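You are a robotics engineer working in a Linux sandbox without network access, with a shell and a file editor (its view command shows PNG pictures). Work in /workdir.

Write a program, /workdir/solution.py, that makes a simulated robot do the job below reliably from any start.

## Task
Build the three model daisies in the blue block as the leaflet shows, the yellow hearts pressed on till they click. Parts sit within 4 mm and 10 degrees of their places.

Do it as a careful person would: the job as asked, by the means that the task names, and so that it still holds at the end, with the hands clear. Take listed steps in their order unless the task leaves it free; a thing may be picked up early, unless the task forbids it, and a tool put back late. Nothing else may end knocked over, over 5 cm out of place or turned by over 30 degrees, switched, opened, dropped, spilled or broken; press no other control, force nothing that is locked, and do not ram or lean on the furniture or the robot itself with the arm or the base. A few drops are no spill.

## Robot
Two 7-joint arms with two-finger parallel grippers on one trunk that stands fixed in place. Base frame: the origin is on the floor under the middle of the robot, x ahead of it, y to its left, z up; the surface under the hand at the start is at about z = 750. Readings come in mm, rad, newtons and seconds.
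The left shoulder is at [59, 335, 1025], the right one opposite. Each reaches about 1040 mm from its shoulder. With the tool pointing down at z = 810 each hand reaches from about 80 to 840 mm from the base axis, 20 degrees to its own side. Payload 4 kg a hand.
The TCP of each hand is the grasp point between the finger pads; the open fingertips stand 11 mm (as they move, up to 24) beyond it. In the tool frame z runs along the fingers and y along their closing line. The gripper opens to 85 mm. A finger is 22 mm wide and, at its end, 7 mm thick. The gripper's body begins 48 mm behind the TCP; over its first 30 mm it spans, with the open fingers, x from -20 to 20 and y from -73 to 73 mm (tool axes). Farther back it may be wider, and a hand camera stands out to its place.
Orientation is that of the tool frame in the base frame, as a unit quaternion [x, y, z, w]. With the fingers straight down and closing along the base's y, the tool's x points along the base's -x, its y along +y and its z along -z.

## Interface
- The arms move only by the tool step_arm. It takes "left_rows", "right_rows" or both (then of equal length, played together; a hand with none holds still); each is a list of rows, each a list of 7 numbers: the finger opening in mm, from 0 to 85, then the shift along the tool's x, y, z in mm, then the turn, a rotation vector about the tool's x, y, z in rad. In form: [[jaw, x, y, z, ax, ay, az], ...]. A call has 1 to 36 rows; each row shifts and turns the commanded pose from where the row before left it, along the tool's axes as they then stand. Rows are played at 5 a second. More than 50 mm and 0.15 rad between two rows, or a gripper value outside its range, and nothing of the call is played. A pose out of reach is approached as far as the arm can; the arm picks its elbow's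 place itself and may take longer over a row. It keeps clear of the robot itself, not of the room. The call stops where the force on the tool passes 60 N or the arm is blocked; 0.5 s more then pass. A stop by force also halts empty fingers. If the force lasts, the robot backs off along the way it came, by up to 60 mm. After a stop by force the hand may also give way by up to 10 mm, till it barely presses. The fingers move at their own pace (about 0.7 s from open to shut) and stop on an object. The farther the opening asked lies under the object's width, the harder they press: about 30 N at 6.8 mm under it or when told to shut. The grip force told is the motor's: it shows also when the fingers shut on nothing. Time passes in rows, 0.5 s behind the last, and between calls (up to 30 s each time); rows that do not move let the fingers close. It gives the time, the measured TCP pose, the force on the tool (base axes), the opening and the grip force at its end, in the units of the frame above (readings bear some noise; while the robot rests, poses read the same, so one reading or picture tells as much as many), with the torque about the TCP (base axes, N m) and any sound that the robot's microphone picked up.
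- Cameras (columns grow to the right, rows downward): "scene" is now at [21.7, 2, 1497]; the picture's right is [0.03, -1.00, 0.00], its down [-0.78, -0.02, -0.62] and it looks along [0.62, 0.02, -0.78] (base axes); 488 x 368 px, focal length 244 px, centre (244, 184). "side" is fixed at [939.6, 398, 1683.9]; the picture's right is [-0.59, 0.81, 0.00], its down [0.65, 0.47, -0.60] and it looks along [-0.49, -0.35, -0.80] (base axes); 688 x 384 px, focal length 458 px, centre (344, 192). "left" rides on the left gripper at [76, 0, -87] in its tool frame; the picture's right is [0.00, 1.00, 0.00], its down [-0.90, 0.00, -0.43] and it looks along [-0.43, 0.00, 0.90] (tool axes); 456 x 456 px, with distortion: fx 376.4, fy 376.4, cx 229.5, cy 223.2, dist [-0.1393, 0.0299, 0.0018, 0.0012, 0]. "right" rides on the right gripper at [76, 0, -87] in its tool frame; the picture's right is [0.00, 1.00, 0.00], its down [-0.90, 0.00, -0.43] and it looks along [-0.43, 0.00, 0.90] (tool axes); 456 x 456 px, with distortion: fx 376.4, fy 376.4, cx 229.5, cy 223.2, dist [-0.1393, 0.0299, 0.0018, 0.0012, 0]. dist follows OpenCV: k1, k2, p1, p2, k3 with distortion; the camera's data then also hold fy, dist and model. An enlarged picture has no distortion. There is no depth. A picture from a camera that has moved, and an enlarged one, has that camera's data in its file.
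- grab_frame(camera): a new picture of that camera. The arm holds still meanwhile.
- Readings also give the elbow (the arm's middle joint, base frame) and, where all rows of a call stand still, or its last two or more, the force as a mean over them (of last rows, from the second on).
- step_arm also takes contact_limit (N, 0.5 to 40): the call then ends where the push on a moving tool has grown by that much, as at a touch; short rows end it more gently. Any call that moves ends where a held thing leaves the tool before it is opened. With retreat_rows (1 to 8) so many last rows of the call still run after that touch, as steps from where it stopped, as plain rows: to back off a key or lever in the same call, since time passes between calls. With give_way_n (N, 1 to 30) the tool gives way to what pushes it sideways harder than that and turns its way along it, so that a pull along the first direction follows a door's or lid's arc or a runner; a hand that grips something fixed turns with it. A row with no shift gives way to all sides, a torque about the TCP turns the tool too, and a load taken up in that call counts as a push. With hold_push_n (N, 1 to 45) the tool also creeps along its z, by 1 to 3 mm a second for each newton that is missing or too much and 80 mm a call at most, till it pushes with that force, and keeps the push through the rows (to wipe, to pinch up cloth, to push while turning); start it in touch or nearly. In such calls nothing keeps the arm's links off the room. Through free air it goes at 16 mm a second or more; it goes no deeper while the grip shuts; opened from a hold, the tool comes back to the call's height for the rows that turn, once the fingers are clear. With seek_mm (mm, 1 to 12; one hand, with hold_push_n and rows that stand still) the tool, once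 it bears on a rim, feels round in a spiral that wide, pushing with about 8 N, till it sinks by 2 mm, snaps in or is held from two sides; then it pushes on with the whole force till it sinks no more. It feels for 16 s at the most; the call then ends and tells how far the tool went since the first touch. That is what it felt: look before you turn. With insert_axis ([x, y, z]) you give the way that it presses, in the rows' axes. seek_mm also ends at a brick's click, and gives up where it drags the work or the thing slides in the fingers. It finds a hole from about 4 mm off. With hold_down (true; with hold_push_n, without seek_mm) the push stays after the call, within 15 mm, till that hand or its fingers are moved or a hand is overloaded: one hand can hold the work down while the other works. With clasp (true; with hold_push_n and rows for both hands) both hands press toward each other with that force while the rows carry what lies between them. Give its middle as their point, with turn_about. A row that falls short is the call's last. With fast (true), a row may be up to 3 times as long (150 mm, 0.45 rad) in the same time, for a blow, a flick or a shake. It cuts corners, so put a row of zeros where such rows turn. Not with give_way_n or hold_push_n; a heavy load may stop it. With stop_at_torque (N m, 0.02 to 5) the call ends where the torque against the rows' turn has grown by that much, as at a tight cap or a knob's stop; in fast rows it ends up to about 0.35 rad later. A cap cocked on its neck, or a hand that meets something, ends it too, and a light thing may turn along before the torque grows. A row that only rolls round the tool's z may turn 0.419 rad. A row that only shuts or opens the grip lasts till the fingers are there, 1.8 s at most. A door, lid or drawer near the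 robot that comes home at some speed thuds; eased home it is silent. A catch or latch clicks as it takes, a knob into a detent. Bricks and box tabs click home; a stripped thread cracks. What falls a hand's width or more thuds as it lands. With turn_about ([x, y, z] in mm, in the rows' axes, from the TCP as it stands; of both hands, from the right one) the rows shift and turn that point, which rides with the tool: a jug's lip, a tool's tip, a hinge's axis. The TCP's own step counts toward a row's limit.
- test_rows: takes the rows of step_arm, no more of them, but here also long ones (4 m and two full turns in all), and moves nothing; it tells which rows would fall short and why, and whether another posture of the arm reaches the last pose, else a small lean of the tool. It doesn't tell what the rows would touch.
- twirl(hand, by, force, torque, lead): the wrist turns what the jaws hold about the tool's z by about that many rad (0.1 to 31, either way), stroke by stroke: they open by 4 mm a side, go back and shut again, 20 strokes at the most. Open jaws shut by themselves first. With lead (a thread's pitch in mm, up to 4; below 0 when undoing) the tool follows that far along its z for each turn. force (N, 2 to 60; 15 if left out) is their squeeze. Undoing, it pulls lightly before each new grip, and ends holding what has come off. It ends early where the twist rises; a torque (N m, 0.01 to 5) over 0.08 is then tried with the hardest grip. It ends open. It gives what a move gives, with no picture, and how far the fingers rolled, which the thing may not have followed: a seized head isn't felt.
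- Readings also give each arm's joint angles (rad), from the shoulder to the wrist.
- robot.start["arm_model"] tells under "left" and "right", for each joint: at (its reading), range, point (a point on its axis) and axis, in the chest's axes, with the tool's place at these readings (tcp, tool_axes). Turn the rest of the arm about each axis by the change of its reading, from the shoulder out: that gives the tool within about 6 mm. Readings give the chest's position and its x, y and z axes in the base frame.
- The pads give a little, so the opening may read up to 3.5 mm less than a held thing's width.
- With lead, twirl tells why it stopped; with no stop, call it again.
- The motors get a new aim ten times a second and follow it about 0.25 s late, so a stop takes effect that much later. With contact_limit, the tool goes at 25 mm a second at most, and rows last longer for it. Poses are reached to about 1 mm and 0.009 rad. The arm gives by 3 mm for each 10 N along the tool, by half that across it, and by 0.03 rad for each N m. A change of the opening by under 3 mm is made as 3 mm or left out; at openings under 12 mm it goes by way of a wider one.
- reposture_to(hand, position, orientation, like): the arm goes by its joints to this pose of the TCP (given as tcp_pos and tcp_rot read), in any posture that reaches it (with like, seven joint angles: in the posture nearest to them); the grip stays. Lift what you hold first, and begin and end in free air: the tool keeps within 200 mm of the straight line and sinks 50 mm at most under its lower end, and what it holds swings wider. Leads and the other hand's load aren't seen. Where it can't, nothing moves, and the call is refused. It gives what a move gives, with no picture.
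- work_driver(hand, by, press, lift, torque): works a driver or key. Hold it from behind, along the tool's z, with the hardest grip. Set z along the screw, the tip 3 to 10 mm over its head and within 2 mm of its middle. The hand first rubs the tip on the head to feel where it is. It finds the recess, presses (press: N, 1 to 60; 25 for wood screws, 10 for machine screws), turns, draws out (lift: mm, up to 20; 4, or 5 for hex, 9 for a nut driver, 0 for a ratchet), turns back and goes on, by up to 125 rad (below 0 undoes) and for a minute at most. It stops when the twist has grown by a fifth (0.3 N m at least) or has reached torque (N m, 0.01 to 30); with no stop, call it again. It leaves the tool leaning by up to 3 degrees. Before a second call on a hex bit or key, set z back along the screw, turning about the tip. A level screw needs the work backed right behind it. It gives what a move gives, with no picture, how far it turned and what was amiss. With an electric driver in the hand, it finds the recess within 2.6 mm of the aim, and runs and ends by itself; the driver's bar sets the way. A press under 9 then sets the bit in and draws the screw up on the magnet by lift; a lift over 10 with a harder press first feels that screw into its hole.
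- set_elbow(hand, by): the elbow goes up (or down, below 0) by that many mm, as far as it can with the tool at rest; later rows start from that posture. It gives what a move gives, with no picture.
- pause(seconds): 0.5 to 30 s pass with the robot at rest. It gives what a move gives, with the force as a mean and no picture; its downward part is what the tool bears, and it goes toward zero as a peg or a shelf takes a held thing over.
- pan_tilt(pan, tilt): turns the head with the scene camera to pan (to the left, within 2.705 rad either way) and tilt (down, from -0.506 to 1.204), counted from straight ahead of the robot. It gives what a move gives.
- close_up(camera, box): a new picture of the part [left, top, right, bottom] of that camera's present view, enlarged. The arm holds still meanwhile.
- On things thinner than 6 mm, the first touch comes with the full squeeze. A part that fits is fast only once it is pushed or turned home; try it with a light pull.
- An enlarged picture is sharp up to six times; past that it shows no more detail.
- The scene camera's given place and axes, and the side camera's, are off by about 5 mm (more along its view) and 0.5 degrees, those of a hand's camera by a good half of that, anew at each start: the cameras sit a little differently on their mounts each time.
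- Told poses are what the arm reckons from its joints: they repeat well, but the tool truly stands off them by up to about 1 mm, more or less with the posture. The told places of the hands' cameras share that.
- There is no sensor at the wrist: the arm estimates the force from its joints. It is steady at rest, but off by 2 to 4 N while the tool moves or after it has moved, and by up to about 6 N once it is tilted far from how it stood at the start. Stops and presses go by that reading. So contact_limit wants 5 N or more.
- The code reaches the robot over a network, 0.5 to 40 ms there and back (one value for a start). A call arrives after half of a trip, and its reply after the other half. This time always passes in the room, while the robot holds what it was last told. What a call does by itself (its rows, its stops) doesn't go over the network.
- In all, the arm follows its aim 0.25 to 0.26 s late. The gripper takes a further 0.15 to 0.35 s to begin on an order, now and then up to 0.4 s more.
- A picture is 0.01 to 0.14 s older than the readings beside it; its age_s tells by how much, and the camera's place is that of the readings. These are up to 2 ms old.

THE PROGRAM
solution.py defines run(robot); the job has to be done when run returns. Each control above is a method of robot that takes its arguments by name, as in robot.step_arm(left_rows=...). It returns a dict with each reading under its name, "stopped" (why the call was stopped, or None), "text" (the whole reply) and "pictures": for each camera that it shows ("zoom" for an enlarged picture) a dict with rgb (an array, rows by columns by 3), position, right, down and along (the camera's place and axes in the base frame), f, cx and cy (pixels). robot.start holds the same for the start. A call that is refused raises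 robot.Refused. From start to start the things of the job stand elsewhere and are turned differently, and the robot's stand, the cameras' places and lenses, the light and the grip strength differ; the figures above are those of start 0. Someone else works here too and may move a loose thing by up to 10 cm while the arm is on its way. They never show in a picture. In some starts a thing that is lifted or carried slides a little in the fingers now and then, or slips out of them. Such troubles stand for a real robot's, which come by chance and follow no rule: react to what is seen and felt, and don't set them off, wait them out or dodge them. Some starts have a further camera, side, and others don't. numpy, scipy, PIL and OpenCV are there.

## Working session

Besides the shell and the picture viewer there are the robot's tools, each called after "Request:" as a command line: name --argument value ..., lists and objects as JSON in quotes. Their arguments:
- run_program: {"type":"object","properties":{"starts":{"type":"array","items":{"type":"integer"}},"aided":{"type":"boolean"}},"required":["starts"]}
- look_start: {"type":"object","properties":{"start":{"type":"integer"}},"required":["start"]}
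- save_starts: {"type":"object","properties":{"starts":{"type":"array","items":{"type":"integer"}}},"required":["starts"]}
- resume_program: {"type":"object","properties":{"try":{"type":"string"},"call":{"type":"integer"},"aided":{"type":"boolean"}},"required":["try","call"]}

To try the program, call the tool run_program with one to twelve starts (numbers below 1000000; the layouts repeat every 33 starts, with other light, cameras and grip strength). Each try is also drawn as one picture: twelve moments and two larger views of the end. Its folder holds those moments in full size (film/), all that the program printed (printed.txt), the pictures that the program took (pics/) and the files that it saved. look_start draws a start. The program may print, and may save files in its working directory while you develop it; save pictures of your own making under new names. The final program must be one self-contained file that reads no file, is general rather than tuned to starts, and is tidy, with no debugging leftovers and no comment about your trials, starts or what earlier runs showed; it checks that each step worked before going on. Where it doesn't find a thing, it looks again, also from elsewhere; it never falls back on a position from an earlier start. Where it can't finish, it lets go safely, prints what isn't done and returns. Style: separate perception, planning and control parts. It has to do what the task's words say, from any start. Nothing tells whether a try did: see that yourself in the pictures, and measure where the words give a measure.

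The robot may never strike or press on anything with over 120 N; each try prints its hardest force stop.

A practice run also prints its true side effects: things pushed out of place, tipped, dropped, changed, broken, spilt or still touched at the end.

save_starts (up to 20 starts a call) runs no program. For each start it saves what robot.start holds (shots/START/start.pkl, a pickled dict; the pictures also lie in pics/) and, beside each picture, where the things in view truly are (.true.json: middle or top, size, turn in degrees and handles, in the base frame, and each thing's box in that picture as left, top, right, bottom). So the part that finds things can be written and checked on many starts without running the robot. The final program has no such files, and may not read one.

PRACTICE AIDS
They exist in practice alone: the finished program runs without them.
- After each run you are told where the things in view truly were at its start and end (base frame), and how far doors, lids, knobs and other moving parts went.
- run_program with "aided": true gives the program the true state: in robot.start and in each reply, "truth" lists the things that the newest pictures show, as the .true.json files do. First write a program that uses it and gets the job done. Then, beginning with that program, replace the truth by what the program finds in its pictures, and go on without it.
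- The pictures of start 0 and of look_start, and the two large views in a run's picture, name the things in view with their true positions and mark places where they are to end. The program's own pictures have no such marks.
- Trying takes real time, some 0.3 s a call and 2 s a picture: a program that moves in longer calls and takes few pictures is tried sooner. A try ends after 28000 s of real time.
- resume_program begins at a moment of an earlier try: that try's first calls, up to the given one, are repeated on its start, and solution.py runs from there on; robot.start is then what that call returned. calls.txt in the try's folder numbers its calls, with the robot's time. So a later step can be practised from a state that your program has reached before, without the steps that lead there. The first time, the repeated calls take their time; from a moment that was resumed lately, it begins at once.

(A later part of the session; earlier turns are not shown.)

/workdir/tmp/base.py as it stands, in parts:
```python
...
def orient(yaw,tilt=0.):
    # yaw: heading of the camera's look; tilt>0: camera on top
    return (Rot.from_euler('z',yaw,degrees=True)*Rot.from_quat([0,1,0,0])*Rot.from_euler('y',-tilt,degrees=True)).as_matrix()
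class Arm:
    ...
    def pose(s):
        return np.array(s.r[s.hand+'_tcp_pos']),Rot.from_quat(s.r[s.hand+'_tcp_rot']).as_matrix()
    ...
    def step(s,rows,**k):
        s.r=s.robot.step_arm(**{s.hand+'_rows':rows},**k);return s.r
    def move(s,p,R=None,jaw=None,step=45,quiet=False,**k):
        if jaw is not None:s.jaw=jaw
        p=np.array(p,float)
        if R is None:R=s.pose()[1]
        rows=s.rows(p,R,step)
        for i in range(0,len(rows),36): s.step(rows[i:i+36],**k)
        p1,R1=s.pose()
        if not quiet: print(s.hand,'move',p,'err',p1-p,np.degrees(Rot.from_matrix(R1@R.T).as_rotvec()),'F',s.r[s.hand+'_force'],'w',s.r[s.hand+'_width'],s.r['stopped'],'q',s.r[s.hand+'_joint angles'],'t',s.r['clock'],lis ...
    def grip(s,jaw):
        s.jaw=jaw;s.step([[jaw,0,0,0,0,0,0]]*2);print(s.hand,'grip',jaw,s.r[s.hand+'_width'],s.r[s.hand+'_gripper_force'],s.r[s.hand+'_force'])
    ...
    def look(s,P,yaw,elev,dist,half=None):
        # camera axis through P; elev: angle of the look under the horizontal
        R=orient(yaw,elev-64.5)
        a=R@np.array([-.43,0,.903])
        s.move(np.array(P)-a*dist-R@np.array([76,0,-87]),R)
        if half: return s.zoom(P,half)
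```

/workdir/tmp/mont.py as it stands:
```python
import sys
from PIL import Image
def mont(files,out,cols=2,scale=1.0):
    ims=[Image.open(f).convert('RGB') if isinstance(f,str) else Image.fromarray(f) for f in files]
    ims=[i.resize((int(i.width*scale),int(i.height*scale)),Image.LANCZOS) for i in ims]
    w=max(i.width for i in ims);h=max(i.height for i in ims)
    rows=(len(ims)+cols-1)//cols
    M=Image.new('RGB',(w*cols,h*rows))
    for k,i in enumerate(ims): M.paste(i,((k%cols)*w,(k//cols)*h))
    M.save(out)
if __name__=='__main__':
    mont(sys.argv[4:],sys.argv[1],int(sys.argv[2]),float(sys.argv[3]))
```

```bash
cd /workdir; head -32 runs/003_start0/printed.txt; P=runs/003_start0/pics; ls $P | grep png | tr '\n' ' '; python3 tmp/mont.py tmp/a.png 4 1 $(ls $P/*zoom.png | head -12);  python3 tmp/mont.py tmp/b.png 4 1 $(ls $P/*zoom.png | tail -n +13) $(ls $P/*left.png | tail -2)
```

```text
/workdir/runs/003_start0 True 2
[[-0.87  0.    0.5 ]
 [ 0.    1.    0.  ]
 [-0.5   0.   -0.87]]
right move [ 430. -200. 1000.] err [ 0.   0.2 -0.3] [0. 0. 0.] F [-0.2, -0.8, 1.4] w 85.3 None q [-0.218, 0.332, -0.735, 1.709, 0.237, 1.192, 2.564] t 1.7 []
clock: 1.7
left_tcp_pos: [480.7, 253.4, 1021.1]
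left_tcp_rot: [0.0, 1.0, 0.0, 0.0]
left_force: [0.0, 0.0, -0.1]
left_torque: [-0.01, 0.01, 0.01]
left_width: 85.3
left_gripper_force: 0.1
left_joint angles: [-0.176, 0.353, -0.496, 1.555, 0.173, 1.278, 2.796]
left_elbow: [199.1, 361.1, 1421.1]
right_tcp_pos: [430.0, -199.8, 999.7]
right_tcp_rot: [-0.001, 1.0, 0.0, 0.0]
right_force: [-0.2, -0.8, 1.4]
right_torque: [0.01, -0.19, 0.11]
right_width: 85.3
right_gripper_force: 0.1
right_joint angles: [-0.218, 0.332, -0.735, 1.709, 0.237, 1.192, 2.564]
right_elbow: [187.9, -366.0, 1424.2]
right joints allow a turn about the tool's z of: [5.934, -1.396]
chest position: [-0.1, -0.1, 1024.9]
chest axes: [[1.0, 0.0, 0.0], [0.0, 1.0, 0.0], [0.0, 0.0, 1.0]]
head pan, tilt: [0.026, 0.901] 1.1044039726257324
right move [ 430. -200. 1000.] err [-0.1  0.2 -0.2] [0. 0. 0.] F [-0.3, -0.6, 1.1] w 85.3 None q [-0.216, 0.332, -0.735, 1.709, 0.237, 1.192, 2.564] t 2.4 []
[ 429.9 -199.8  999.7]
[ 429.9 -199.8  999.7]
[ 428.8 -199.9  999.7]
[ 428.9 -199.9  999.8]
[ 428.8 -199.9  999.7]
000_left.png 000_right.png 000_scene.png 000_side.png 012_zoom.png 014_zoom.png 017_zoom.png 019_zoom.png 021_zoom.png 022_zoom.png 025_zoom.png 026_zoom.png 027_zoom.png 028_zoom.png 030_zoom.png 034_zoom.png 036_zoom.png 038_zoom.png 041_zoom.png 042_zoom.png 044_left.png 046_left.png 
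```

View /workdir/tmp/a.png

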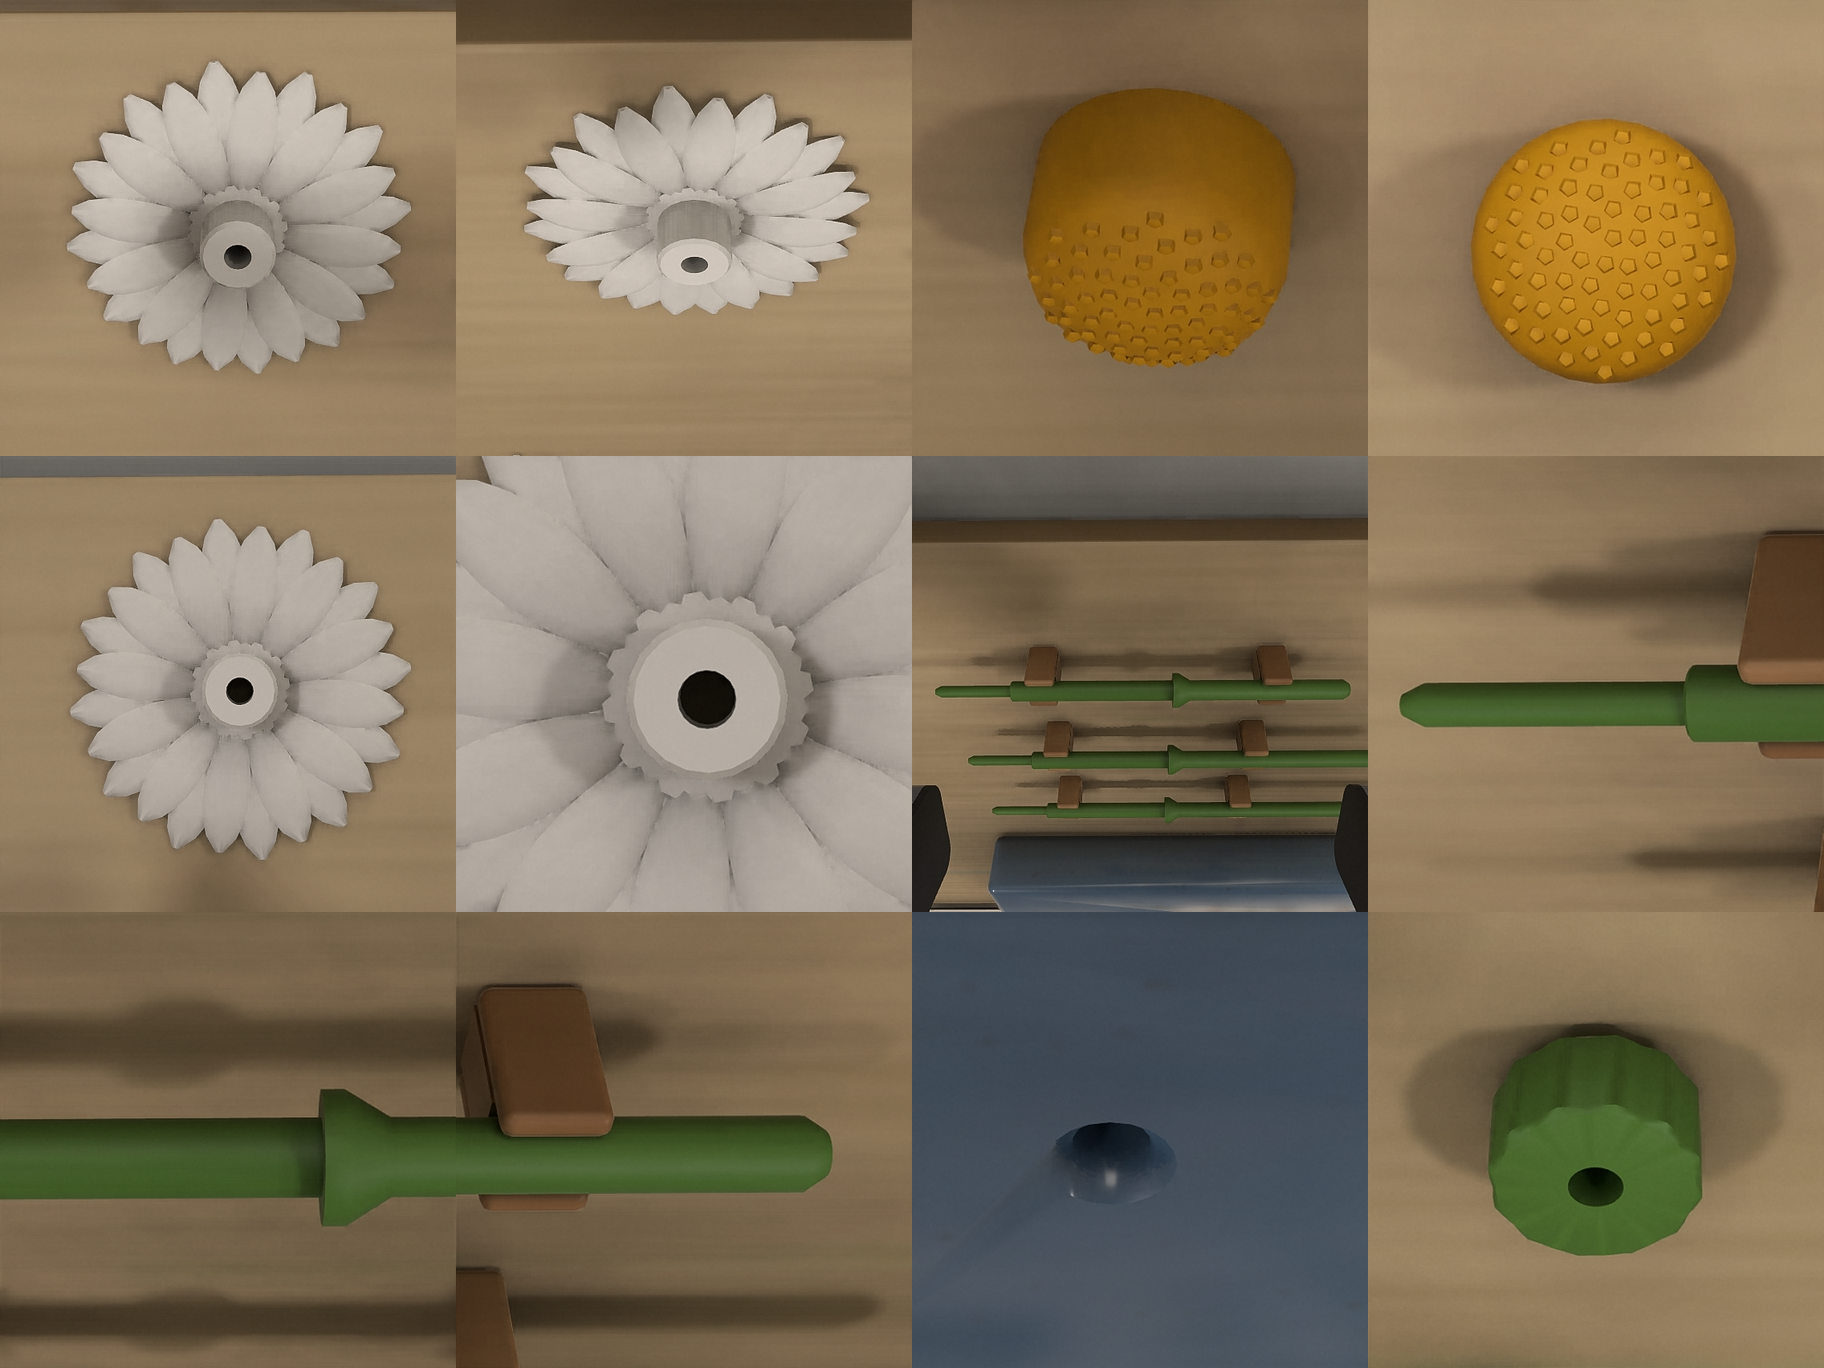

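View /workdir/tmp/b.png

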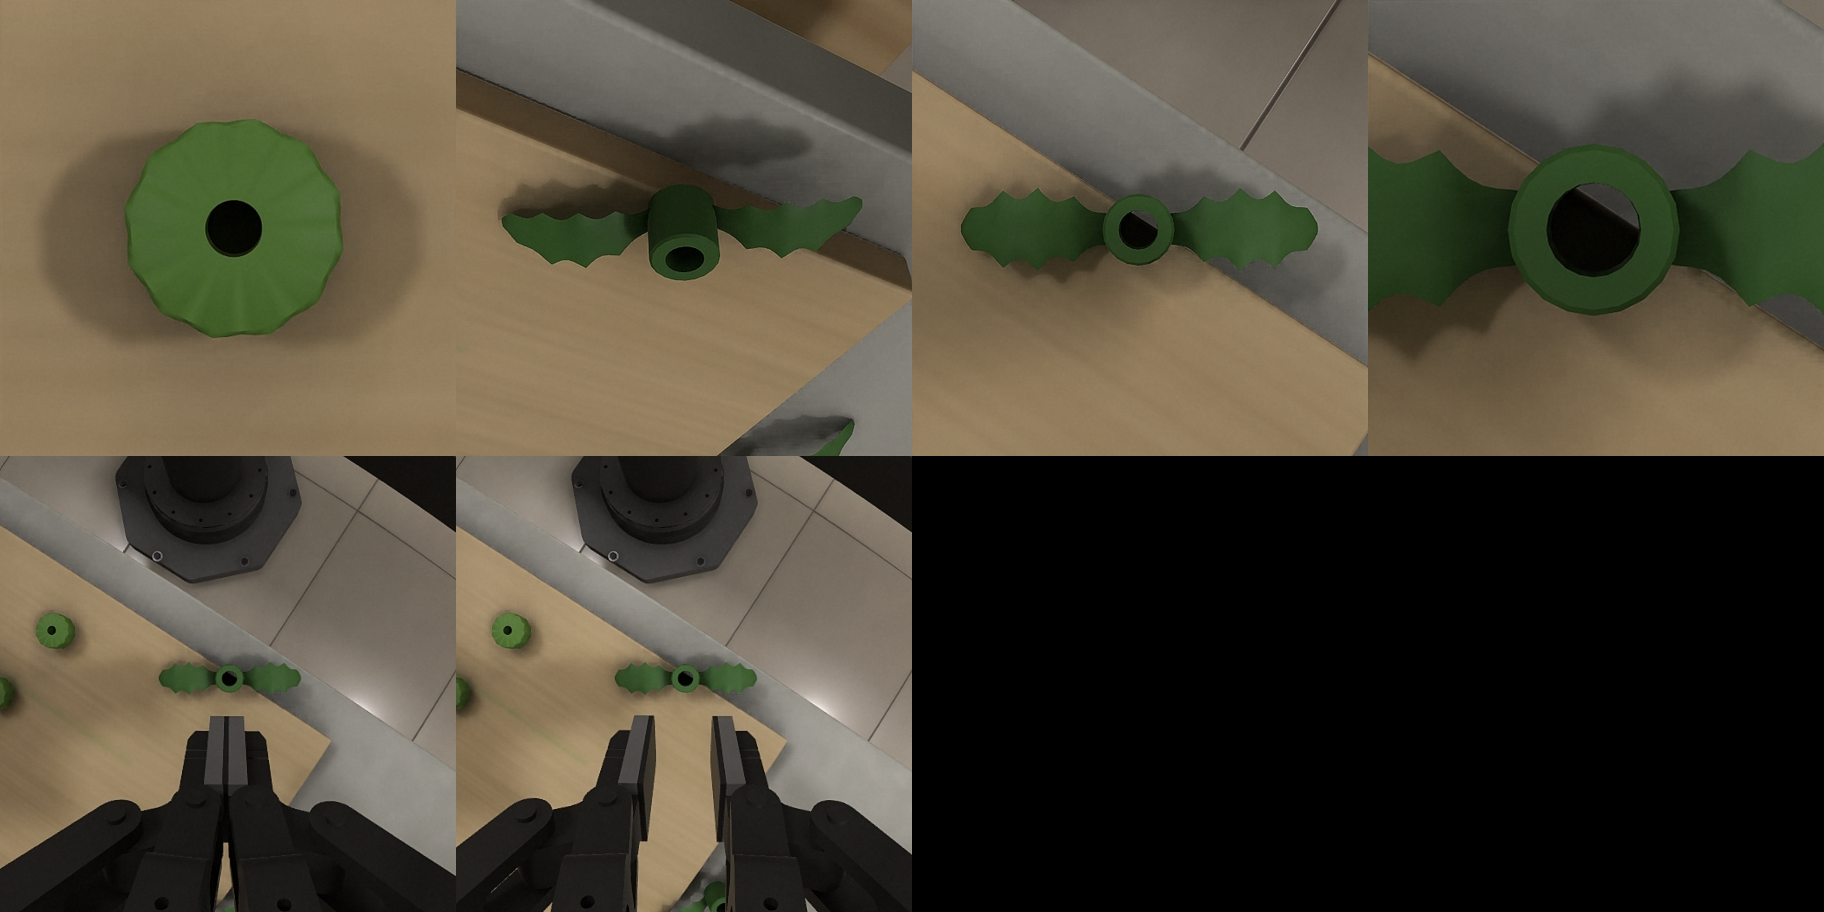

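```bash
cd /workdir; sed -i "s/Rot.from_euler('y',-tilt/Rot.from_euler('y',tilt/" tmp/base.py; cat tmp/base.py > solution.py; cat >> solution.py <<'E'
def run(robot):
    L=Arm(robot,'left');R=Arm(robot,'right')
    R.move([450,-100,950])
    def t(rows,**k):
        p0,R0=R.pose()
        R.step([[85,*r,*[0]*(6-len(r))] for r in rows],**k)
        p1,R1=R.pose()
        print(rows,'->',R0.T@(p1-p0),np.degrees(Rot.from_matrix(R0.T@R1).as_rotvec()),p1,R.r['right_force'],R.r['clock'])
    for d in (.1,.3,.5,.8,1.2,2):
        for k in range(3): t([[d,0,0]])
        for k in range(3): t([[-d,0,0]])
    for d in (.3,.8):
        for k in range(3): t([[0,d,0]])
        for k in range(3): t([[0,-d,0]])
    for d in (.3,-.3,.6,-.6):
        for k in range(2): t([[0,0,-3],[d,0,0],[0,0,3]])
    for k in range(3): t([[0,0,-30]]);t([[0,0,30]])
    for k in range(3): t([[0,0,-5]]*6);t([[0,0,5]]*6)
    t([[30,0,0]]);t([[0,0,0]]);t([[0,0,0]]*5);t([[-30,0,0]]);t([[0,0,0]]);t([[0,0,0]]*5)
    print(R.r['text'])
    print({k:v for k,v in R.r.items() if k!='text'})
E
```

```text
(no output)
```

Request:
run_program --starts '[0]'

```text
start 0: the program ran to its end; ended at 66 s after 75 calls; force stops 0; side effects: none; picture: runs/004_start0/film.png
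truly, at the start (base frame, mm): stoneware flower block middle [595.0, 20.0, 779.0], turned -90.0 degrees; short daisy stem middle [404.0, -13.0, 778.0], turned 0.0 degrees; daisy leaf pair middle [357.0, 306.0, 769.0], turned 123.0 degrees; daisy calyx middle [580.0, 167.0, 768.0], turned 132.0 degrees; daisy petal ring middle [394.0, -139.0, 768.0], turned 37.0 degrees; tall daisy stem middle [494.0, 22.0, 778.0], turned 0.0 degrees; daisy leaf pair middle [579.0, 361.0, 769.0], turned 94.0 degrees; daisy calyx middle [433.0, 204.0, 768.0], turned -144.0 degrees; daisy petal ring middle [517.0, -178.0, 768.0], turned -140.0 degrees; medium daisy stem middle [449.0, 4.0, 778.0], turned 0.0 degrees; daisy leaf pair middle [450.0, 389.0, 762.0], turned -33.0 degrees; daisy calyx middle [386.0, 216.0, 768.0], turned 109.0 degrees; daisy petal ring middle [695.0, -351.0, 763.0], turned 79.0 degrees; daisy heart middle [391.0, -222.0, 770.0], turned 10.0 degrees; daisy heart middle [415.0, -310.0, 770.0], turned -95.0 degrees; daisy heart middle [526.0, -301.0, 770.0], turned -57.0 degrees
truly, at the end (base frame, mm): stoneware flower block middle [595.0, 20.0, 779.0], turned -90.0 degrees; short daisy stem middle [404.0, -13.0, 778.0], turned 0.0 degrees; daisy leaf pair middle [357.0, 306.0, 769.0], turned 123.0 degrees; daisy calyx middle [580.0, 167.0, 768.0], turned 132.0 degrees; daisy petal ring middle [394.0, -139.0, 768.0], turned 37.0 degrees; tall daisy stem middle [494.0, 22.0, 778.0], turned 0.0 degrees; daisy leaf pair middle [579.0, 361.0, 769.0], turned 94.0 degrees; daisy calyx middle [433.0, 204.0, 768.0], turned -144.0 degrees; daisy petal ring middle [517.0, -178.0, 768.0], turned -140.0 degrees; medium daisy stem middle [449.0, 4.0, 778.0], turned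 0.0 degrees; daisy leaf pair middle [450.0, 389.0, 762.0], turned -33.0 degrees; daisy calyx middle [386.0, 216.0, 768.0], turned 109.0 degrees; daisy petal ring middle [695.0, -351.0, 763.0], turned 79.0 degrees; daisy heart middle [391.0, -222.0, 770.0], turned 10.0 degrees; daisy heart middle [415.0, -310.0, 770.0], turned -95.0 degrees; daisy heart middle [526.0, -301.0, 770.0], turned -57.0 degrees
-1.8, 0.8, 0.3] 60.0
[[30, 0, 0]] -> [29.5  -0.64 -0.3 ] [ 0.   -0.23  0.  ] [ 420.3 -100.1  949.6] [1.7, 1.1, 0.0] 60.7
[[0, 0, 0]] -> [ 0.2 -0.2 -0.3] [0.   0.23 0.11] [ 420.1 -100.3  949.9] [1.6, 0.5, 0.4] 61.4
[[0, 0, 0], [0, 0, 0], [0, 0, 0], [0, 0, 0], [0, 0, 0]] -> [0.  0.  0.1] [ 0.    0.   -0.11] [ 420.1 -100.3  949.8] [1.5, 0.5, 0.4] 63.0
[[-30, 0, 0]] -> [-30.2   -0.26   0.  ] [-0.11  0.23  0.  ] [ 450.3 -100.5  949.8] [-0.6, 1.5, 1.9] 63.7
[[0, 0, 0]] -> [ 0.3 -0.1 -0.1] [ 0.11 -0.23 -0.  ] [ 450.  -100.6  949.9] [-0.5, 1.7, 1.6] 64.4
[[0, 0, 0], [0, 0, 0], [0, 0, 0], [0, 0, 0], [0, 0, 0]] -> [-0.1  0.1  0. ] [0. 0. 0.] [ 450.1 -100.5  949.9] [-0.5, 1.5, 1.7] 65.9
clock: 65.9
left_tcp_pos: [480.7, 253.4, 1021.1]
left_tcp_rot: [0.0, 1.0, 0.0, 0.0]
left_force: [-0.1, 0.0, 0.5]
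left_mean force: [-0.06, 0.02, 0.49]
left_torque: [0.11, 0.0, 0.0]
left_width: 85.3
left_gripper_force: 0.1
left_joint angles: [-0.176, 0.353, -0.496, 1.555, 0.173, 1.278, 2.796]
left_elbow: [199.0, 360.9, 1421.2]
right_tcp_pos: [450.1, -100.5, 949.9]
right_tcp_rot: [-0.001, 1.0, 0.0, 0.0]
right_force: [-0.5, 1.5, 1.7]
right_mean force: [-0.51, 1.59, 1.72]
right_torque: [-0.27, -0.05, -0.08]
right_width: 85.3
right_gripper_force: 0.1
right_joint angles: [0.061, 0.534, -0.719, 1.614, 0.379, 1.138, 2.271]
right_elbow: [270.0, -324.0, 1389.0]
right joints allow a turn about the tool's z of: [6.283, -1.396]
chest position: [-0.1, -0.1, 1024.9]
chest axes: [[1.0, 0.0, 0.0], [0.0, 1.0, 0.0], [0.0, 0.0, 1.0]]
head pan, tilt: [0.026, 0.901]
{'stopped': None, 'clock': 65.9, 'left_tcp_pos': [480.7, 253.4, 1021.1], 'left_tcp_rot': [0.0, 1.0, 0.0, 0.0], 'left_force': [-0.1, 0.0, 0.5], 'left_mean force': [-0.06, 0.02, 0.49], 'left_torque': [0.11, 0.0, 0.0], 'left_width': 85.3, 'left_gripper_force': 0.1, 'left_joint angles': [-0.176, 0.353, -0.496, 1.555, 0.173, 1.278, 2.796], 'left_elbow': [199.0, 360.9, 1421.2], 'right_tcp_pos': [450.1, -100.5, 949.9], 'right_tcp_rot': [-0.001, 1.0, 0.0, 0.0], 'right_force': [-0.5, 1.5, 1.7], 'right_mean force': [-0.51, 1.59, 1.72], 'right_torque': [-0.27, -0.05, -0.08], 'right_width': 85.3, 'right_gripper_force': 0.1, 'right_joint angles': [0.061, 0.534, -0.719, 1.614, 0.379, 1.138, 2.271], 'right_elbow': [270.0, -324.0, 1389.0], "right joints allow a turn about the tool's z of": [6.283, -1.396], 'chest position': [-0.1, -0.1, 1024.9], 'chest axes': [[1.0, 0.0, 0.0], [0.0, 1.0, 0.0], [0.0, 0.0, 1.0]], 'head pan, tilt': [0.026, 0.901], 'pictures': {}}
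```

```bash
cd /workdir; cat $(ls -d runs/* | tail -1)/printed.txt | cut -c1-1500 | sed 's/\[\[0, 0, -5\].*\] ->/up6x5 ->/;s/\[\[0, 0, 5\].*\] ->/dn6x5 ->/' | grep -v '^left_\|^chest\|^head'
```

```text
right move [ 450. -100.  950.] err [ 0.   0.4 -0.3] [0. 0. 0.] F [-0.1, 0.5, 0.6] w 85.3 None q [0.077, 0.531, -0.698, 1.611, 0.367, 1.136, 2.278] t 1.5 []
[[0.1, 0, 0]] -> [ 0.  -0.2 -0.4] [0. 0. 0.] [450.  -99.8 950.1] [-0.1, 0.3, 1.0] 2.2
[[0.1, 0, 0]] -> [-0.1 -0.   0. ] [0. 0. 0.] [450.1 -99.8 950.1] [-0.2, 0.6, 0.8] 3.0
[[0.1, 0, 0]] -> [0. 0. 0.] [0. 0. 0.] [450.1 -99.8 950.1] [-0.1, 0.4, 0.9] 3.7
[[-0.1, 0, 0]] -> [0. 0. 0.] [0. 0. 0.] [450.1 -99.8 950.1] [-0.1, 0.6, 1.0] 4.4
[[-0.1, 0, 0]] -> [0. 0. 0.] [0. 0. 0.] [450.1 -99.8 950.1] [-0.2, 0.5, 1.0] 5.1
[[-0.1, 0, 0]] -> [0. 0. 0.] [0. 0. 0.] [450.1 -99.8 950.1] [-0.2, 0.5, 1.0] 5.8
[[0.3, 0, 0]] -> [0. 0. 0.] [0. 0. 0.] [450.1 -99.8 950.1] [-0.1, 0.4, 1.0] 6.6
[[0.3, 0, 0]] -> [0. 0. 0.] [0. 0. 0.] [450.1 -99.8 950.1] [0.0, 0.4, 1.0] 7.3
[[0.3, 0, 0]] -> [ 1.3 -0.1  0. ] [0. 0. 0.] [448.8 -99.9 950.1] [1.1, 0.9, 0.0] 8.0
[[-0.3, 0, 0]] -> [-0.1 -0.   0. ] [0. 0. 0.] [448.9 -99.9 950.1] [0.9, 0.5, 0.0] 8.8
[[-0.3, 0, 0]] -> [-1.1  0.2 -0.2] [0.   0.   0.11] [450.  -99.7 950.3] [1.1, 2.3, -0.2] 9.5
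[[-0.3, 0, 0]] -> [0.1 0.  0. ] [ 0.    0.   -0.11] [449.9 -99.7 950.3] [1.1, 2.4, 0.0] 10.2
[[0.5, 0, 0]] -> [-0.1 -0.   0. ] [0. 0. 0.] [450.  -99.7 950.3] [1.1, 2.4, -0.1] 10.9
[[0.5, 0, 0]] -> [ 1.1 -0.1  0. ] [0. 0. 0.] [448.9 -99.8 950.3] [-0.4, 1.4, 0.9] 11.6
[[0.5, 0, 0]] -> [-0.1 -0.   0. ] [0. 0. 0.] [449.  -99.8 950.3] [-0.5, 1.2, 0.9] 12.4
[[-0.5, 0, 0]] -> [0.1 0.  0. ] [0. 0. 0.] [448.9 -99.8 950.3] [-0.2, 1.4, 0.7] 13.1
[[-0.5, 0, 0]] -> [-0.1 -0.   0. ] [0. 0. 0.] [449.  -99.8 950.3] [-0.3, 1.3, 1.0] 13.8
[[-0.5, 0, 0]] -> [-1.1 -0.3  0.2] [0.   0.   0.11] [ 450.1 -100.1  950.1] [0.0, -0.6, 1.6] 14.6
[[0.8, 0, 0]] -> [1.3 0.4 0. ] [ 0.    0.   -0.11] [448.8 -99.7 950.1] [0.4, -1.0, 0.0] 15.3
[[0.8, 0, 0]] -> [-0.1 -0.  -0.1] [0. 0. 0.] [448.9 -99.7 950.2] [0.4, -1.1, 0.2] 16.0
[[0.8, 0, 0]] -> [ 1.6 -0.3  0.5] [0. 0. 0.] [ 447.3 -100.   949.7] [1.3, 0.5, 0.0] 16.7
[[-0.8, 0, 0]] -> [-1.3 -0.  -0.2] [0.   0.   0.11] [ 448.6 -100.   949.9] [2.0, 1.2, 1.6] 17.5
[[-0.8, 0, 0]] -> [-0.8 -0.1  0.1] [0. 0. 0.] [ 449.4 -100.1  949.8] [0.8, 1.3, 1.0] 18.2
[[-0.8, 0, 0]] -> [0.1 0.  0. ] [ 0.    0.   -0.11] [ 449.3 -100.1  949.8] [0.7, 1.4, 1.1] 18.9
[[1.2, 0, 0]] -> [ 1.   0.1 -0.4] [0. 0. 0.] [ 448.3 -100.   950.2] [1.8, -0.7, 0.7] 19.6
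[[1.2, 0, 0]] -> [1.  0.2 0. ] [0. 0. 0.] [447.3 -99.8 950.2] [2.2, 0.6, 0.8] 20.4
[[1.2, 0, 0]] -> [1.  0.1 0.2] [0. 0. 0.] [446.3 -99.7 950. ] [2.9, 0.8, 1.5] 21.1
[[-1.2, 0, 0]] -> [-1.1 -0.1 -0.3] [0.   0.   0.11] [447.4 -99.8 950.3] [1.8, 1.7, 1.5] 21.8
[[-1.2, 0, 0]] -> [-1.1 -0.1  0.3] [0. 0. 0.] [448.5 -99.9 950. ] [1.5, 1.4, 0.3] 22.5
[[-1.2, 0, 0]] -> [-0.9  0.   0.1] [0. 0. 0.] [449.4 -99.9 949.9] [0.7, 1.1, -0.1] 23.3
[[2, 0, 0]] -> [ 1.6 -0.1  0.3] [ 0.    0.   -0.11] [ 447.8 -100.   949.6] [1.5, 1.6, 0.1] 24.0
[[2, 0, 0]] -> [ 2.1 -0.2 -0.4] [ 0.   -0.11  0.  ] [ 445.7 -100.2  950. ] [1.5, 0.6, 0.4] 24.7
[[2, 0, 0]] -> [ 1.9  0.1 -0. ] [0. 0. 0.] [ 443.8 -100.1  950. ] [1.5, -0.5, 0.6] 25.4
[[-2, 0, 0]] -> [-2.  -0.1  0.1] [0.   0.11 0.11] [ 445.8 -100.2  949.9] [1.2, 0.3, -0.4] 26.2
[[-2, 0, 0]] -> [-2.2  0.1  0. ] [0. 0. 0.] [ 448.  -100.1  949.9] [0.2, 0.7, 0.1] 26.9
[[-2, 0, 0]] -> [-2.3  0.2 -0.3] [0. 0. 0.] [450.3 -99.9 950.2] [-0.4, 0.9, 0.3] 27.6
[[0, 0.3, 0]] -> [0.1 0.  0. ] [ 0.    0.   -0.11] [450.2 -99.9 950.2] [-0.4, 0.9, 0.3] 28.3
[[0, 0.3, 0]] -> [ 0.   0.  -0.1] [0. 0. 0.] [450.2 -99.9 950.3] [-0.1, 1.2, 0.2] 29.1
[[0, 0.3, 0]] -> [0.3 1.  0.2] [0. 0. 0.] [449.9 -98.9 950.1] [1.1, 1.4, 0.3] 29.8
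[[0, -0.3, 0]] -> [0.  0.  0.1] [0. 0. 0.] [449.9 -98.9 950. ] [1.0, 1.2, 0.2] 30.5
[[0, -0.3, 0]] -> [-0.1 -1.1  0.1] [0. 0. 0.] [ 450.  -100.   949.9] [0.2, 1.6, -0.6] 31.2
[[0, -0.3, 0]] -> [ 0.   0.  -0.1] [0. 0. 0.] [ 450. -100.  950.] [0.2, 1.8, -0.7] 32.0
[[0, 0.8, 0]] -> [-0.   1.3  0. ] [0. 0. 0.] [450.  -98.7 950. ] [0.1, 1.0, -0.5] 32.7
[[0, 0.8, 0]] -> [ 0.  -0.1  0.1] [0. 0. 0.] [450.  -98.8 949.9] [0.4, 0.8, -0.7] 33.4
[[0, 0.8, 0]] -> [-0.   0.8  0. ] [0. 0. 0.] [450.  -98.  949.9] [0.1, -0.4, 1.0] 34.1
[[0, -0.8, 0]] -> [0.1 0.  0. ] [0. 0. 0.] [449.9 -98.  949.9] [0.3, -0.3, 1.0] 34.9
[[0, -0.8, 0]] -> [-0.1 -1.  -0.2] [0. 0. 0.] [450.  -99.  950.1] [0.1, 0.6, 1.6] 35.6
[[0, -0.8, 0]] -> [ 0.1 -1.   0.1] [0. 0. 0.] [ 449.9 -100.   950. ] [1.6, -0.4, 1.5] 36.3
[[0, 0, -3], [0.3, 0, 0], [0, 0, 3]] -> [-0.1  0.1 -0.2] [0. 0. 0.] [450.  -99.9 950.2] [0.5, 0.0, 1.6] 37.4
[[0, 0, -3], [0.3, 0, 0], [0, 0, 3]] -> [ 0.6 -0.2  0.6] [0. 0. 0.] [ 449.4 -100.1  949.6] [1.3, 1.1, 0.7] 38.5
[[0, 0, -3], [-0.3, 0, 0], [0, 0, 3]] -> [-0.1 -0.1 -0.4] [0. 0. 0.] [ 449.5 -100.2  950. ] [1.4, 2.1, 1.7] 39.7
[[0, 0, -3], [-0.3, 0, 0], [0, 0, 3]] -> [-0.5  0.1  0.3] [0. 0. 0.] [ 450.  -100.1  949.7] [1.0, -0.8, 0.8] 40.8
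[[0, 0, -3], [0.6, 0, 0], [0, 0, 3]] -> [ 0.9  0.1 -0.1] [0. 0. 0.] [ 449.1 -100.   949.8] [2.1, 0.9, 0.4] 41.9
[[0, 0, -3], [0.6, 0, 0], [0, 0, 3]] -> [-0.1 -0.1 -0.4] [0. 0. 0.] [ 449.2 -100.1  950.2] [0.5, -0.4, 1.6] 43.0
[[0, 0, -3], [-0.6, 0, 0], [0, 0, 3]] -> [-0.1  0.2  0.8] [0. 0. 0.] [449.3 -99.9 949.4] [2.2, 1.4, -0.3] 44.2
[[0, 0, -3], [-0.6, 0, 0], [0, 0, 3]] -> [-1.   0.1 -0.8] [0.   0.   0.11] [450.3 -99.8 950.2] [0.8, 2.6, 0.6] 45.3
[[0, 0, -30]] -> [  0.7  -0.2 -29.8] [-0.11 -0.11 -0.11] [ 449.6 -100.   980. ] [1.1, 1.6, -0.6] 46.0
[[0, 0, 30]] -> [ 0.06 -0.16 30.8 ] [ 0.11  0.11 -0.  ] [ 449.6 -100.1  949.2] [1.0, 0.8, 1.2] 46.8
[[0, 0, -30]] -> [ -0.1  -0.3 -30.8] [-0.11 -0.11  0.11] [ 449.7 -100.4  980. ] [1.4, 2.1, -0.6] 47.5
[[0, 0, 30]] -> [-0.14  0.54 30.6 ] [ 0.11  0.23 -0.11] [449.9 -99.8 949.4] [1.0, 1.8, 1.4] 48.2
[[0, 0, -30]] -> [ -0.04  -0.3  -31.1 ] [-0.11 -0.23  0.11] [ 450.  -100.1  980.5] [0.2, 2.0, -1.8] 48.9
[[0, 0, 30]] -> [ 0.36  0.54 30.6 ] [ 0.11  0.11 -0.11] [449.7 -99.5 949.9] [0.1, 0.6, 0.6] 49.6
up6x5 -> [ -0.3  -0.9 -30. ] [-0.11 -0.    0.11] [ 450.  -100.4  979.9] [0.2, 0.1, 0.2] 51.4
dn6x5 -> [ 0.    0.34 30.4 ] [ 0.11  0.   -0.11] [ 450.  -100.   949.5] [0.8, 1.5, 0.9] 53.1
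up6x5 -> [  0.1  -0.5 -30.1] [0.   0.   0.11] [ 449.9 -100.5  979.6] [0.1, 1.7, 0.6] 54.8
dn6x5 -> [ 0.   0.9 30.5] [ 0.    0.   -0.11] [449.9 -99.6 949.1] [1.4, 2.1, 0.9] 56.5
up6x5 -> [  0.   -0.8 -30.9] [-0.11 -0.11  0.11] [ 449.9 -100.4  980. ] [2.1, 1.1, 1.7] 58.3
dn6x5 -> [ 0.16  0.94 30.7 ] [ 0.11  0.11 -0.11] [449.8 -99.4 949.3] [-1.8, 0.8, 0.3] 60.0
[[30, 0, 0]] -> [29.5  -0.64 -0.3 ] [ 0.   -0.23  0.  ] [ 420.3 -100.1  949.6] [1.7, 1.1, 0.0] 60.7
[[0, 0, 0]] -> [ 0.2 -0.2 -0.3] [0.   0.23 0.11] [ 420.1 -100.3  949.9] [1.6, 0.5, 0.4] 61.4
[[0, 0, 0], [0, 0, 0], [0, 0, 0], [0, 0, 0], [0, 0, 0]] -> [0.  0.  0.1] [ 0.    0.   -0.11] [ 420.1 -100.3  949.8] [1.5, 0.5, 0.4] 63.0
[[-30, 0, 0]] -> [-30.2   -0.26   0.  ] [-0.11  0.23  0.  ] [ 450.3 -100.5  949.8] [-0.6, 1.5, 1.9] 63.7
[[0, 0, 0]] -> [ 0.3 -0.1 -0.1] [ 0.11 -0.23 -0.  ] [ 450.  -100.6  949.9] [-0.5, 1.7, 1.6] 64.4
[[0, 0, 0], [0, 0, 0], [0, 0, 0], [0, 0, 0], [0, 0, 0]] -> [-0.1  0.1  0. ] [0. 0. 0.] [ 450.1 -100.5  949.9] [-0.5, 1.5, 1.7] 65.9
clock: 65.9
right_tcp_pos: [450.1, -100.5, 949.9]
right_tcp_rot: [-0.001, 1.0, 0.0, 0.0]
right_force: [-0.5, 1.5, 1.7]
right_mean force: [-0.51, 1.59, 1.72]
right_torque: [-0.27, -0.05, -0.08]
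right_width: 85.3
right_gripper_force: 0.1
right_joint angles: [0.061, 0.534, -0.719, 1.614, 0.379, 1.138, 2.271]
right_elbow: [270.0, -324.0, 1389.0]
right joints allow a turn about the tool's z of: [6.283, -1.396]
{'stopped': None, 'clock': 65.9, 'left_tcp_pos': [480.7, 253.4, 1021.1], 'left_tcp_rot': [0.0, 1.0, 0.0, 0.0], 'left_force': [-0.1, 0.0, 0.5], 'left_mean force': [-0.06, 0.02, 0.49], 'left_torque': [0.11, 0.0, 0.0], 'left_width': 85.3, 'left_gripper_force': 0.1, 'left_joint angles': [-0.176, 0.353, -0.496, 1.555, 0.173, 1.278, 2.796], 'left_elbow': [199.0, 360.9, 1421.2], 'right_tcp_pos': [450.1, -100.5, 949.9], 'right_tcp_rot': [-0.001, 1.0, 0.0, 0.0], 'right_force': [-0.5, 1.5, 1.7], 'right_mean force': [-0.51, 1.59, 1.72], 'right_torque': [-0.27, -0.05, -0.08], 'right_width': 85.3, 'right_gripper_force': 0.1, 'right_joint angles': [0.061, 0.534, -0.719, 1.614, 0.379, 1.138, 2.271], 'right_elbow': [270.0, -324.0, 1389.0], "right joints allow a turn about the tool's z of": [6.283, -1.396], 'chest position': [-0.1, -0.1, 1024.9], 'chest axes': [[1.0, 0.0, 0.0], [0.0, 1.0, 0.0], [0.0, 0.0, 1.0]], 'head pan, tilt': [0.026, 0.901], 'pictures': {}}
```

```bash
cd /workdir; cat > tmp/s.py <<'E'
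import pickle,json,glob,sys
import numpy as np
from scipy.spatial.transform import Rotation as Rot
np.set_printoptions(precision=4,suppress=True,linewidth=200)
for s in range(10):
    d=pickle.load(open(f'shots/{s}/start.pkl','rb'))
    for h in('left','right'):
        P=d['pictures'][h];R=Rot.from_quat(d[h+'_tcp_rot']).as_matrix()
        print(s,h,(R.T@(P['position']-d[h+'_tcp_pos'])).round(1),R.T@P['right'],R.T@P['along'],P['f'],P['cx'],P['cy'],P['dist'],P['rgb'].shape)
for n in ('012','014','022','027'):
    print(open(f'runs/003_start0/pics/{n}_zoom.json').read())
E
python3 tmp/s.py
```

```text
0 left [ 76.1  -0.7 -88.2] [ 0.001   1.     -0.0024] [-0.4298  0.0026  0.903 ] 376.4 229.5 223.2 [-0.1393  0.0299  0.0018  0.0012  0.    ] (456, 456, 3)
0 right [ 76.9   0.1 -86.3] [-0.0011  1.     -0.0022] [-0.4304  0.0015  0.9027] 376.4 229.5 223.2 [-0.1393  0.0299  0.0018  0.0012  0.    ] (456, 456, 3)
1 left [ 76.1  -0.6 -87.8] [-0.0006  1.      0.0001] [-0.4315 -0.0004  0.9021] 376.4 229.5 223.2 [-0.1393  0.0299  0.0018  0.0012  0.    ] (456, 456, 3)
1 right [ 76.7   0.3 -86.3] [0.0001 1.     0.    ] [-0.4316 -0.      0.9021] 376.4 229.5 223.2 [-0.1393  0.0299  0.0018  0.0012  0.    ] (456, 456, 3)
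2 left [ 76.1  -0.4 -88. ] [ 0.      1.     -0.0009] [-0.4319  0.0009  0.9019] 376.4 229.5 223.2 [-0.1393  0.0299  0.0018  0.0012  0.    ] (456, 456, 3)
2 right [ 76.2  -0.1 -86.7] [-0.      1.     -0.0008] [-0.4306  0.0006  0.9026] 376.4 229.5 223.2 [-0.1393  0.0299  0.0018  0.0012  0.    ] (456, 456, 3)
3 left [ 76.6  -0.1 -87.3] [0.0008 1.     0.0002] [-0.4285  0.0001  0.9036] 376.4 229.5 223.2 [-0.1393  0.0299  0.0018  0.0012  0.    ] (456, 456, 3)
3 right [ 76.8   0.1 -86.3] [0.0013 1.     0.0009] [-0.4292 -0.0003  0.9032] 376.4 229.5 223.2 [-0.1393  0.0299  0.0018  0.0012  0.    ] (456, 456, 3)
4 left [ 76.4   0.5 -88. ] [0.0011 1.     0.0001] [-0.4325  0.0004  0.9016] 376.4 229.5 223.2 [-0.1393  0.0299  0.0018  0.0012  0.    ] (456, 456, 3)
4 right [ 75.9   0.  -86.3] [0.0014 1.     0.0019] [-0.4334 -0.0012  0.9012] 376.4 229.5 223.2 [-0.1393  0.0299  0.0018  0.0012  0.    ] (456, 456, 3)
5 left [ 76.3   0.3 -87.3] [-0.0029  1.      0.0001] [-0.4308 -0.0014  0.9024] 376.4 229.5 223.2 [-0.1393  0.0299  0.0018  0.0012  0.    ] (456, 456, 3)
5 right [ 76.2   0.  -86.4] [-0.0017  1.      0.0005] [-0.4311 -0.0012  0.9024] 376.4 229.5 223.2 [-0.1393  0.0299  0.0018  0.0012  0.    ] (456, 456, 3)
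6 left [ 76.3  -0.6 -87.7] [-0.001   1.     -0.0013] [-0.4308  0.0008  0.9024] 376.4 229.5 223.2 [-0.1393  0.0299  0.0018  0.0012  0.    ] (456, 456, 3)
6 right [ 76.6   0.2 -86.4] [-0.0004  1.     -0.0007] [-0.43    0.0005  0.9029] 376.4 229.5 223.2 [-0.1393  0.0299  0.0018  0.0012  0.    ] (456, 456, 3)
7 left [ 76.    0.5 -88. ] [-0.001   1.     -0.0004] [-0.4311 -0.0001  0.9023] 376.4 229.5 223.2 [-0.1393  0.0299  0.0018  0.0012  0.    ] (456, 456, 3)
7 right [ 76.1  -0.3 -86.4] [-0.0005  1.     -0.0006] [-0.43    0.0003  0.9029] 376.4 229.5 223.2 [-0.1393  0.0299  0.0018  0.0012  0.    ] (456, 456, 3)
8 left [ 76.5   0.6 -87.9] [-0.0019  1.      0.0006] [-0.4317 -0.0014  0.902 ] 376.4 229.5 223.2 [-0.1393  0.0299  0.0018  0.0012  0.    ] (456, 456, 3)
8 right [ 76.    0.  -86.6] [-0.0007  1.      0.0006] [-0.4311 -0.0009  0.9023] 376.4 229.5 223.2 [-0.1393  0.0299  0.0018  0.0012  0.    ] (456, 456, 3)
9 left [ 75.9   0.2 -87.6] [-0.0005  1.     -0.001 ] [-0.4297  0.0007  0.9031] 376.4 229.5 223.2 [-0.1393  0.0299  0.0018  0.0012  0.    ] (456, 456, 3)
9 right [ 76.1  -0.2 -85.8] [-0.0007  1.     -0.0002] [-0.4306 -0.0001  0.9026] 376.4 229.5 223.2 [-0.1393  0.0299  0.0018  0.0012  0.    ] (456, 456, 3)
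{"position": [309.9, -139.5, 939.0], "right": [-0.0007, 1.0, 0.001], "down": [0.9013, 0.0003, 0.4331], "along": [0.4331, 0.0011, -0.9013], "f": 1072.2, "cx": 226.6, "cy": 225.9, "age_s": 0.111}
{"position": [246.6, -138.4, 887.2], "right": [0.0028, 1.0, 0.0049], "down": [0.6292, -0.0056, 0.7772], "along": [0.7772, 0.0008, -0.6292], "f": 1064.9, "cx": 232.5, "cy": 233.1, "age_s": 0.104}
{"position": [388.6, -138.2, 956.7], "right": [-0.0035, 1.0, 0.0016], "down": [0.9997, 0.0035, 0.0216], "along": [0.0216, 0.0017, -0.9998], "f": 2251.0, "cx": 237.1, "cy": 235.4, "age_s": 0.135}
{"position": [255.9, -13.7, 897.2], "right": [0.0007, 1.0, 0.0039], "down": [0.6244, -0.0034, 0.7811], "along": [0.7811, 0.0018, -0.6244], "f": 2164.4, "cx": 187.5, "cy": 249.7, "age_s": 0.134}
```

```bash
cd /workdir; cat tmp/base.py > solution.py; cat >> solution.py <<'E'
def run(robot):
    L=Arm(robot,'left');R=Arm(robot,'right')
    log=[]
    for A,P,sg in((R,[517,-178,774],-1),(L,[433,204,773],1)):
        A.jaw=30
        for yaw,elev,dist in[(0,65,200),(0,65,170),(0,90,170),(0,105,170),(0,90,250),(45,65,170),(90,65,170),(90,90,170),(135,65,170),(180,65,170),(180,80,200),(90,65,220),(0,55,190),(-30,65,170)]:
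            z=A.look(P,sg*yaw,elev,dist,12)
            log.append((A.hand,P,dict(A.r),z))
        A.move([430,sg*250,1000],orient(0))
        for w in(0,14,22,50,85):
            A.grip(w)
            z=robot.close_up(camera=A.hand,box=[229-76,235,229+76,235+152] if w<30 else [0,0,456,456])['pictures']['zoom']
            log.append((A.hand,w,dict(A.r),z))
    pickle.dump(log,open('log.pkl','wb'))
E
```

```text
(no output)
```

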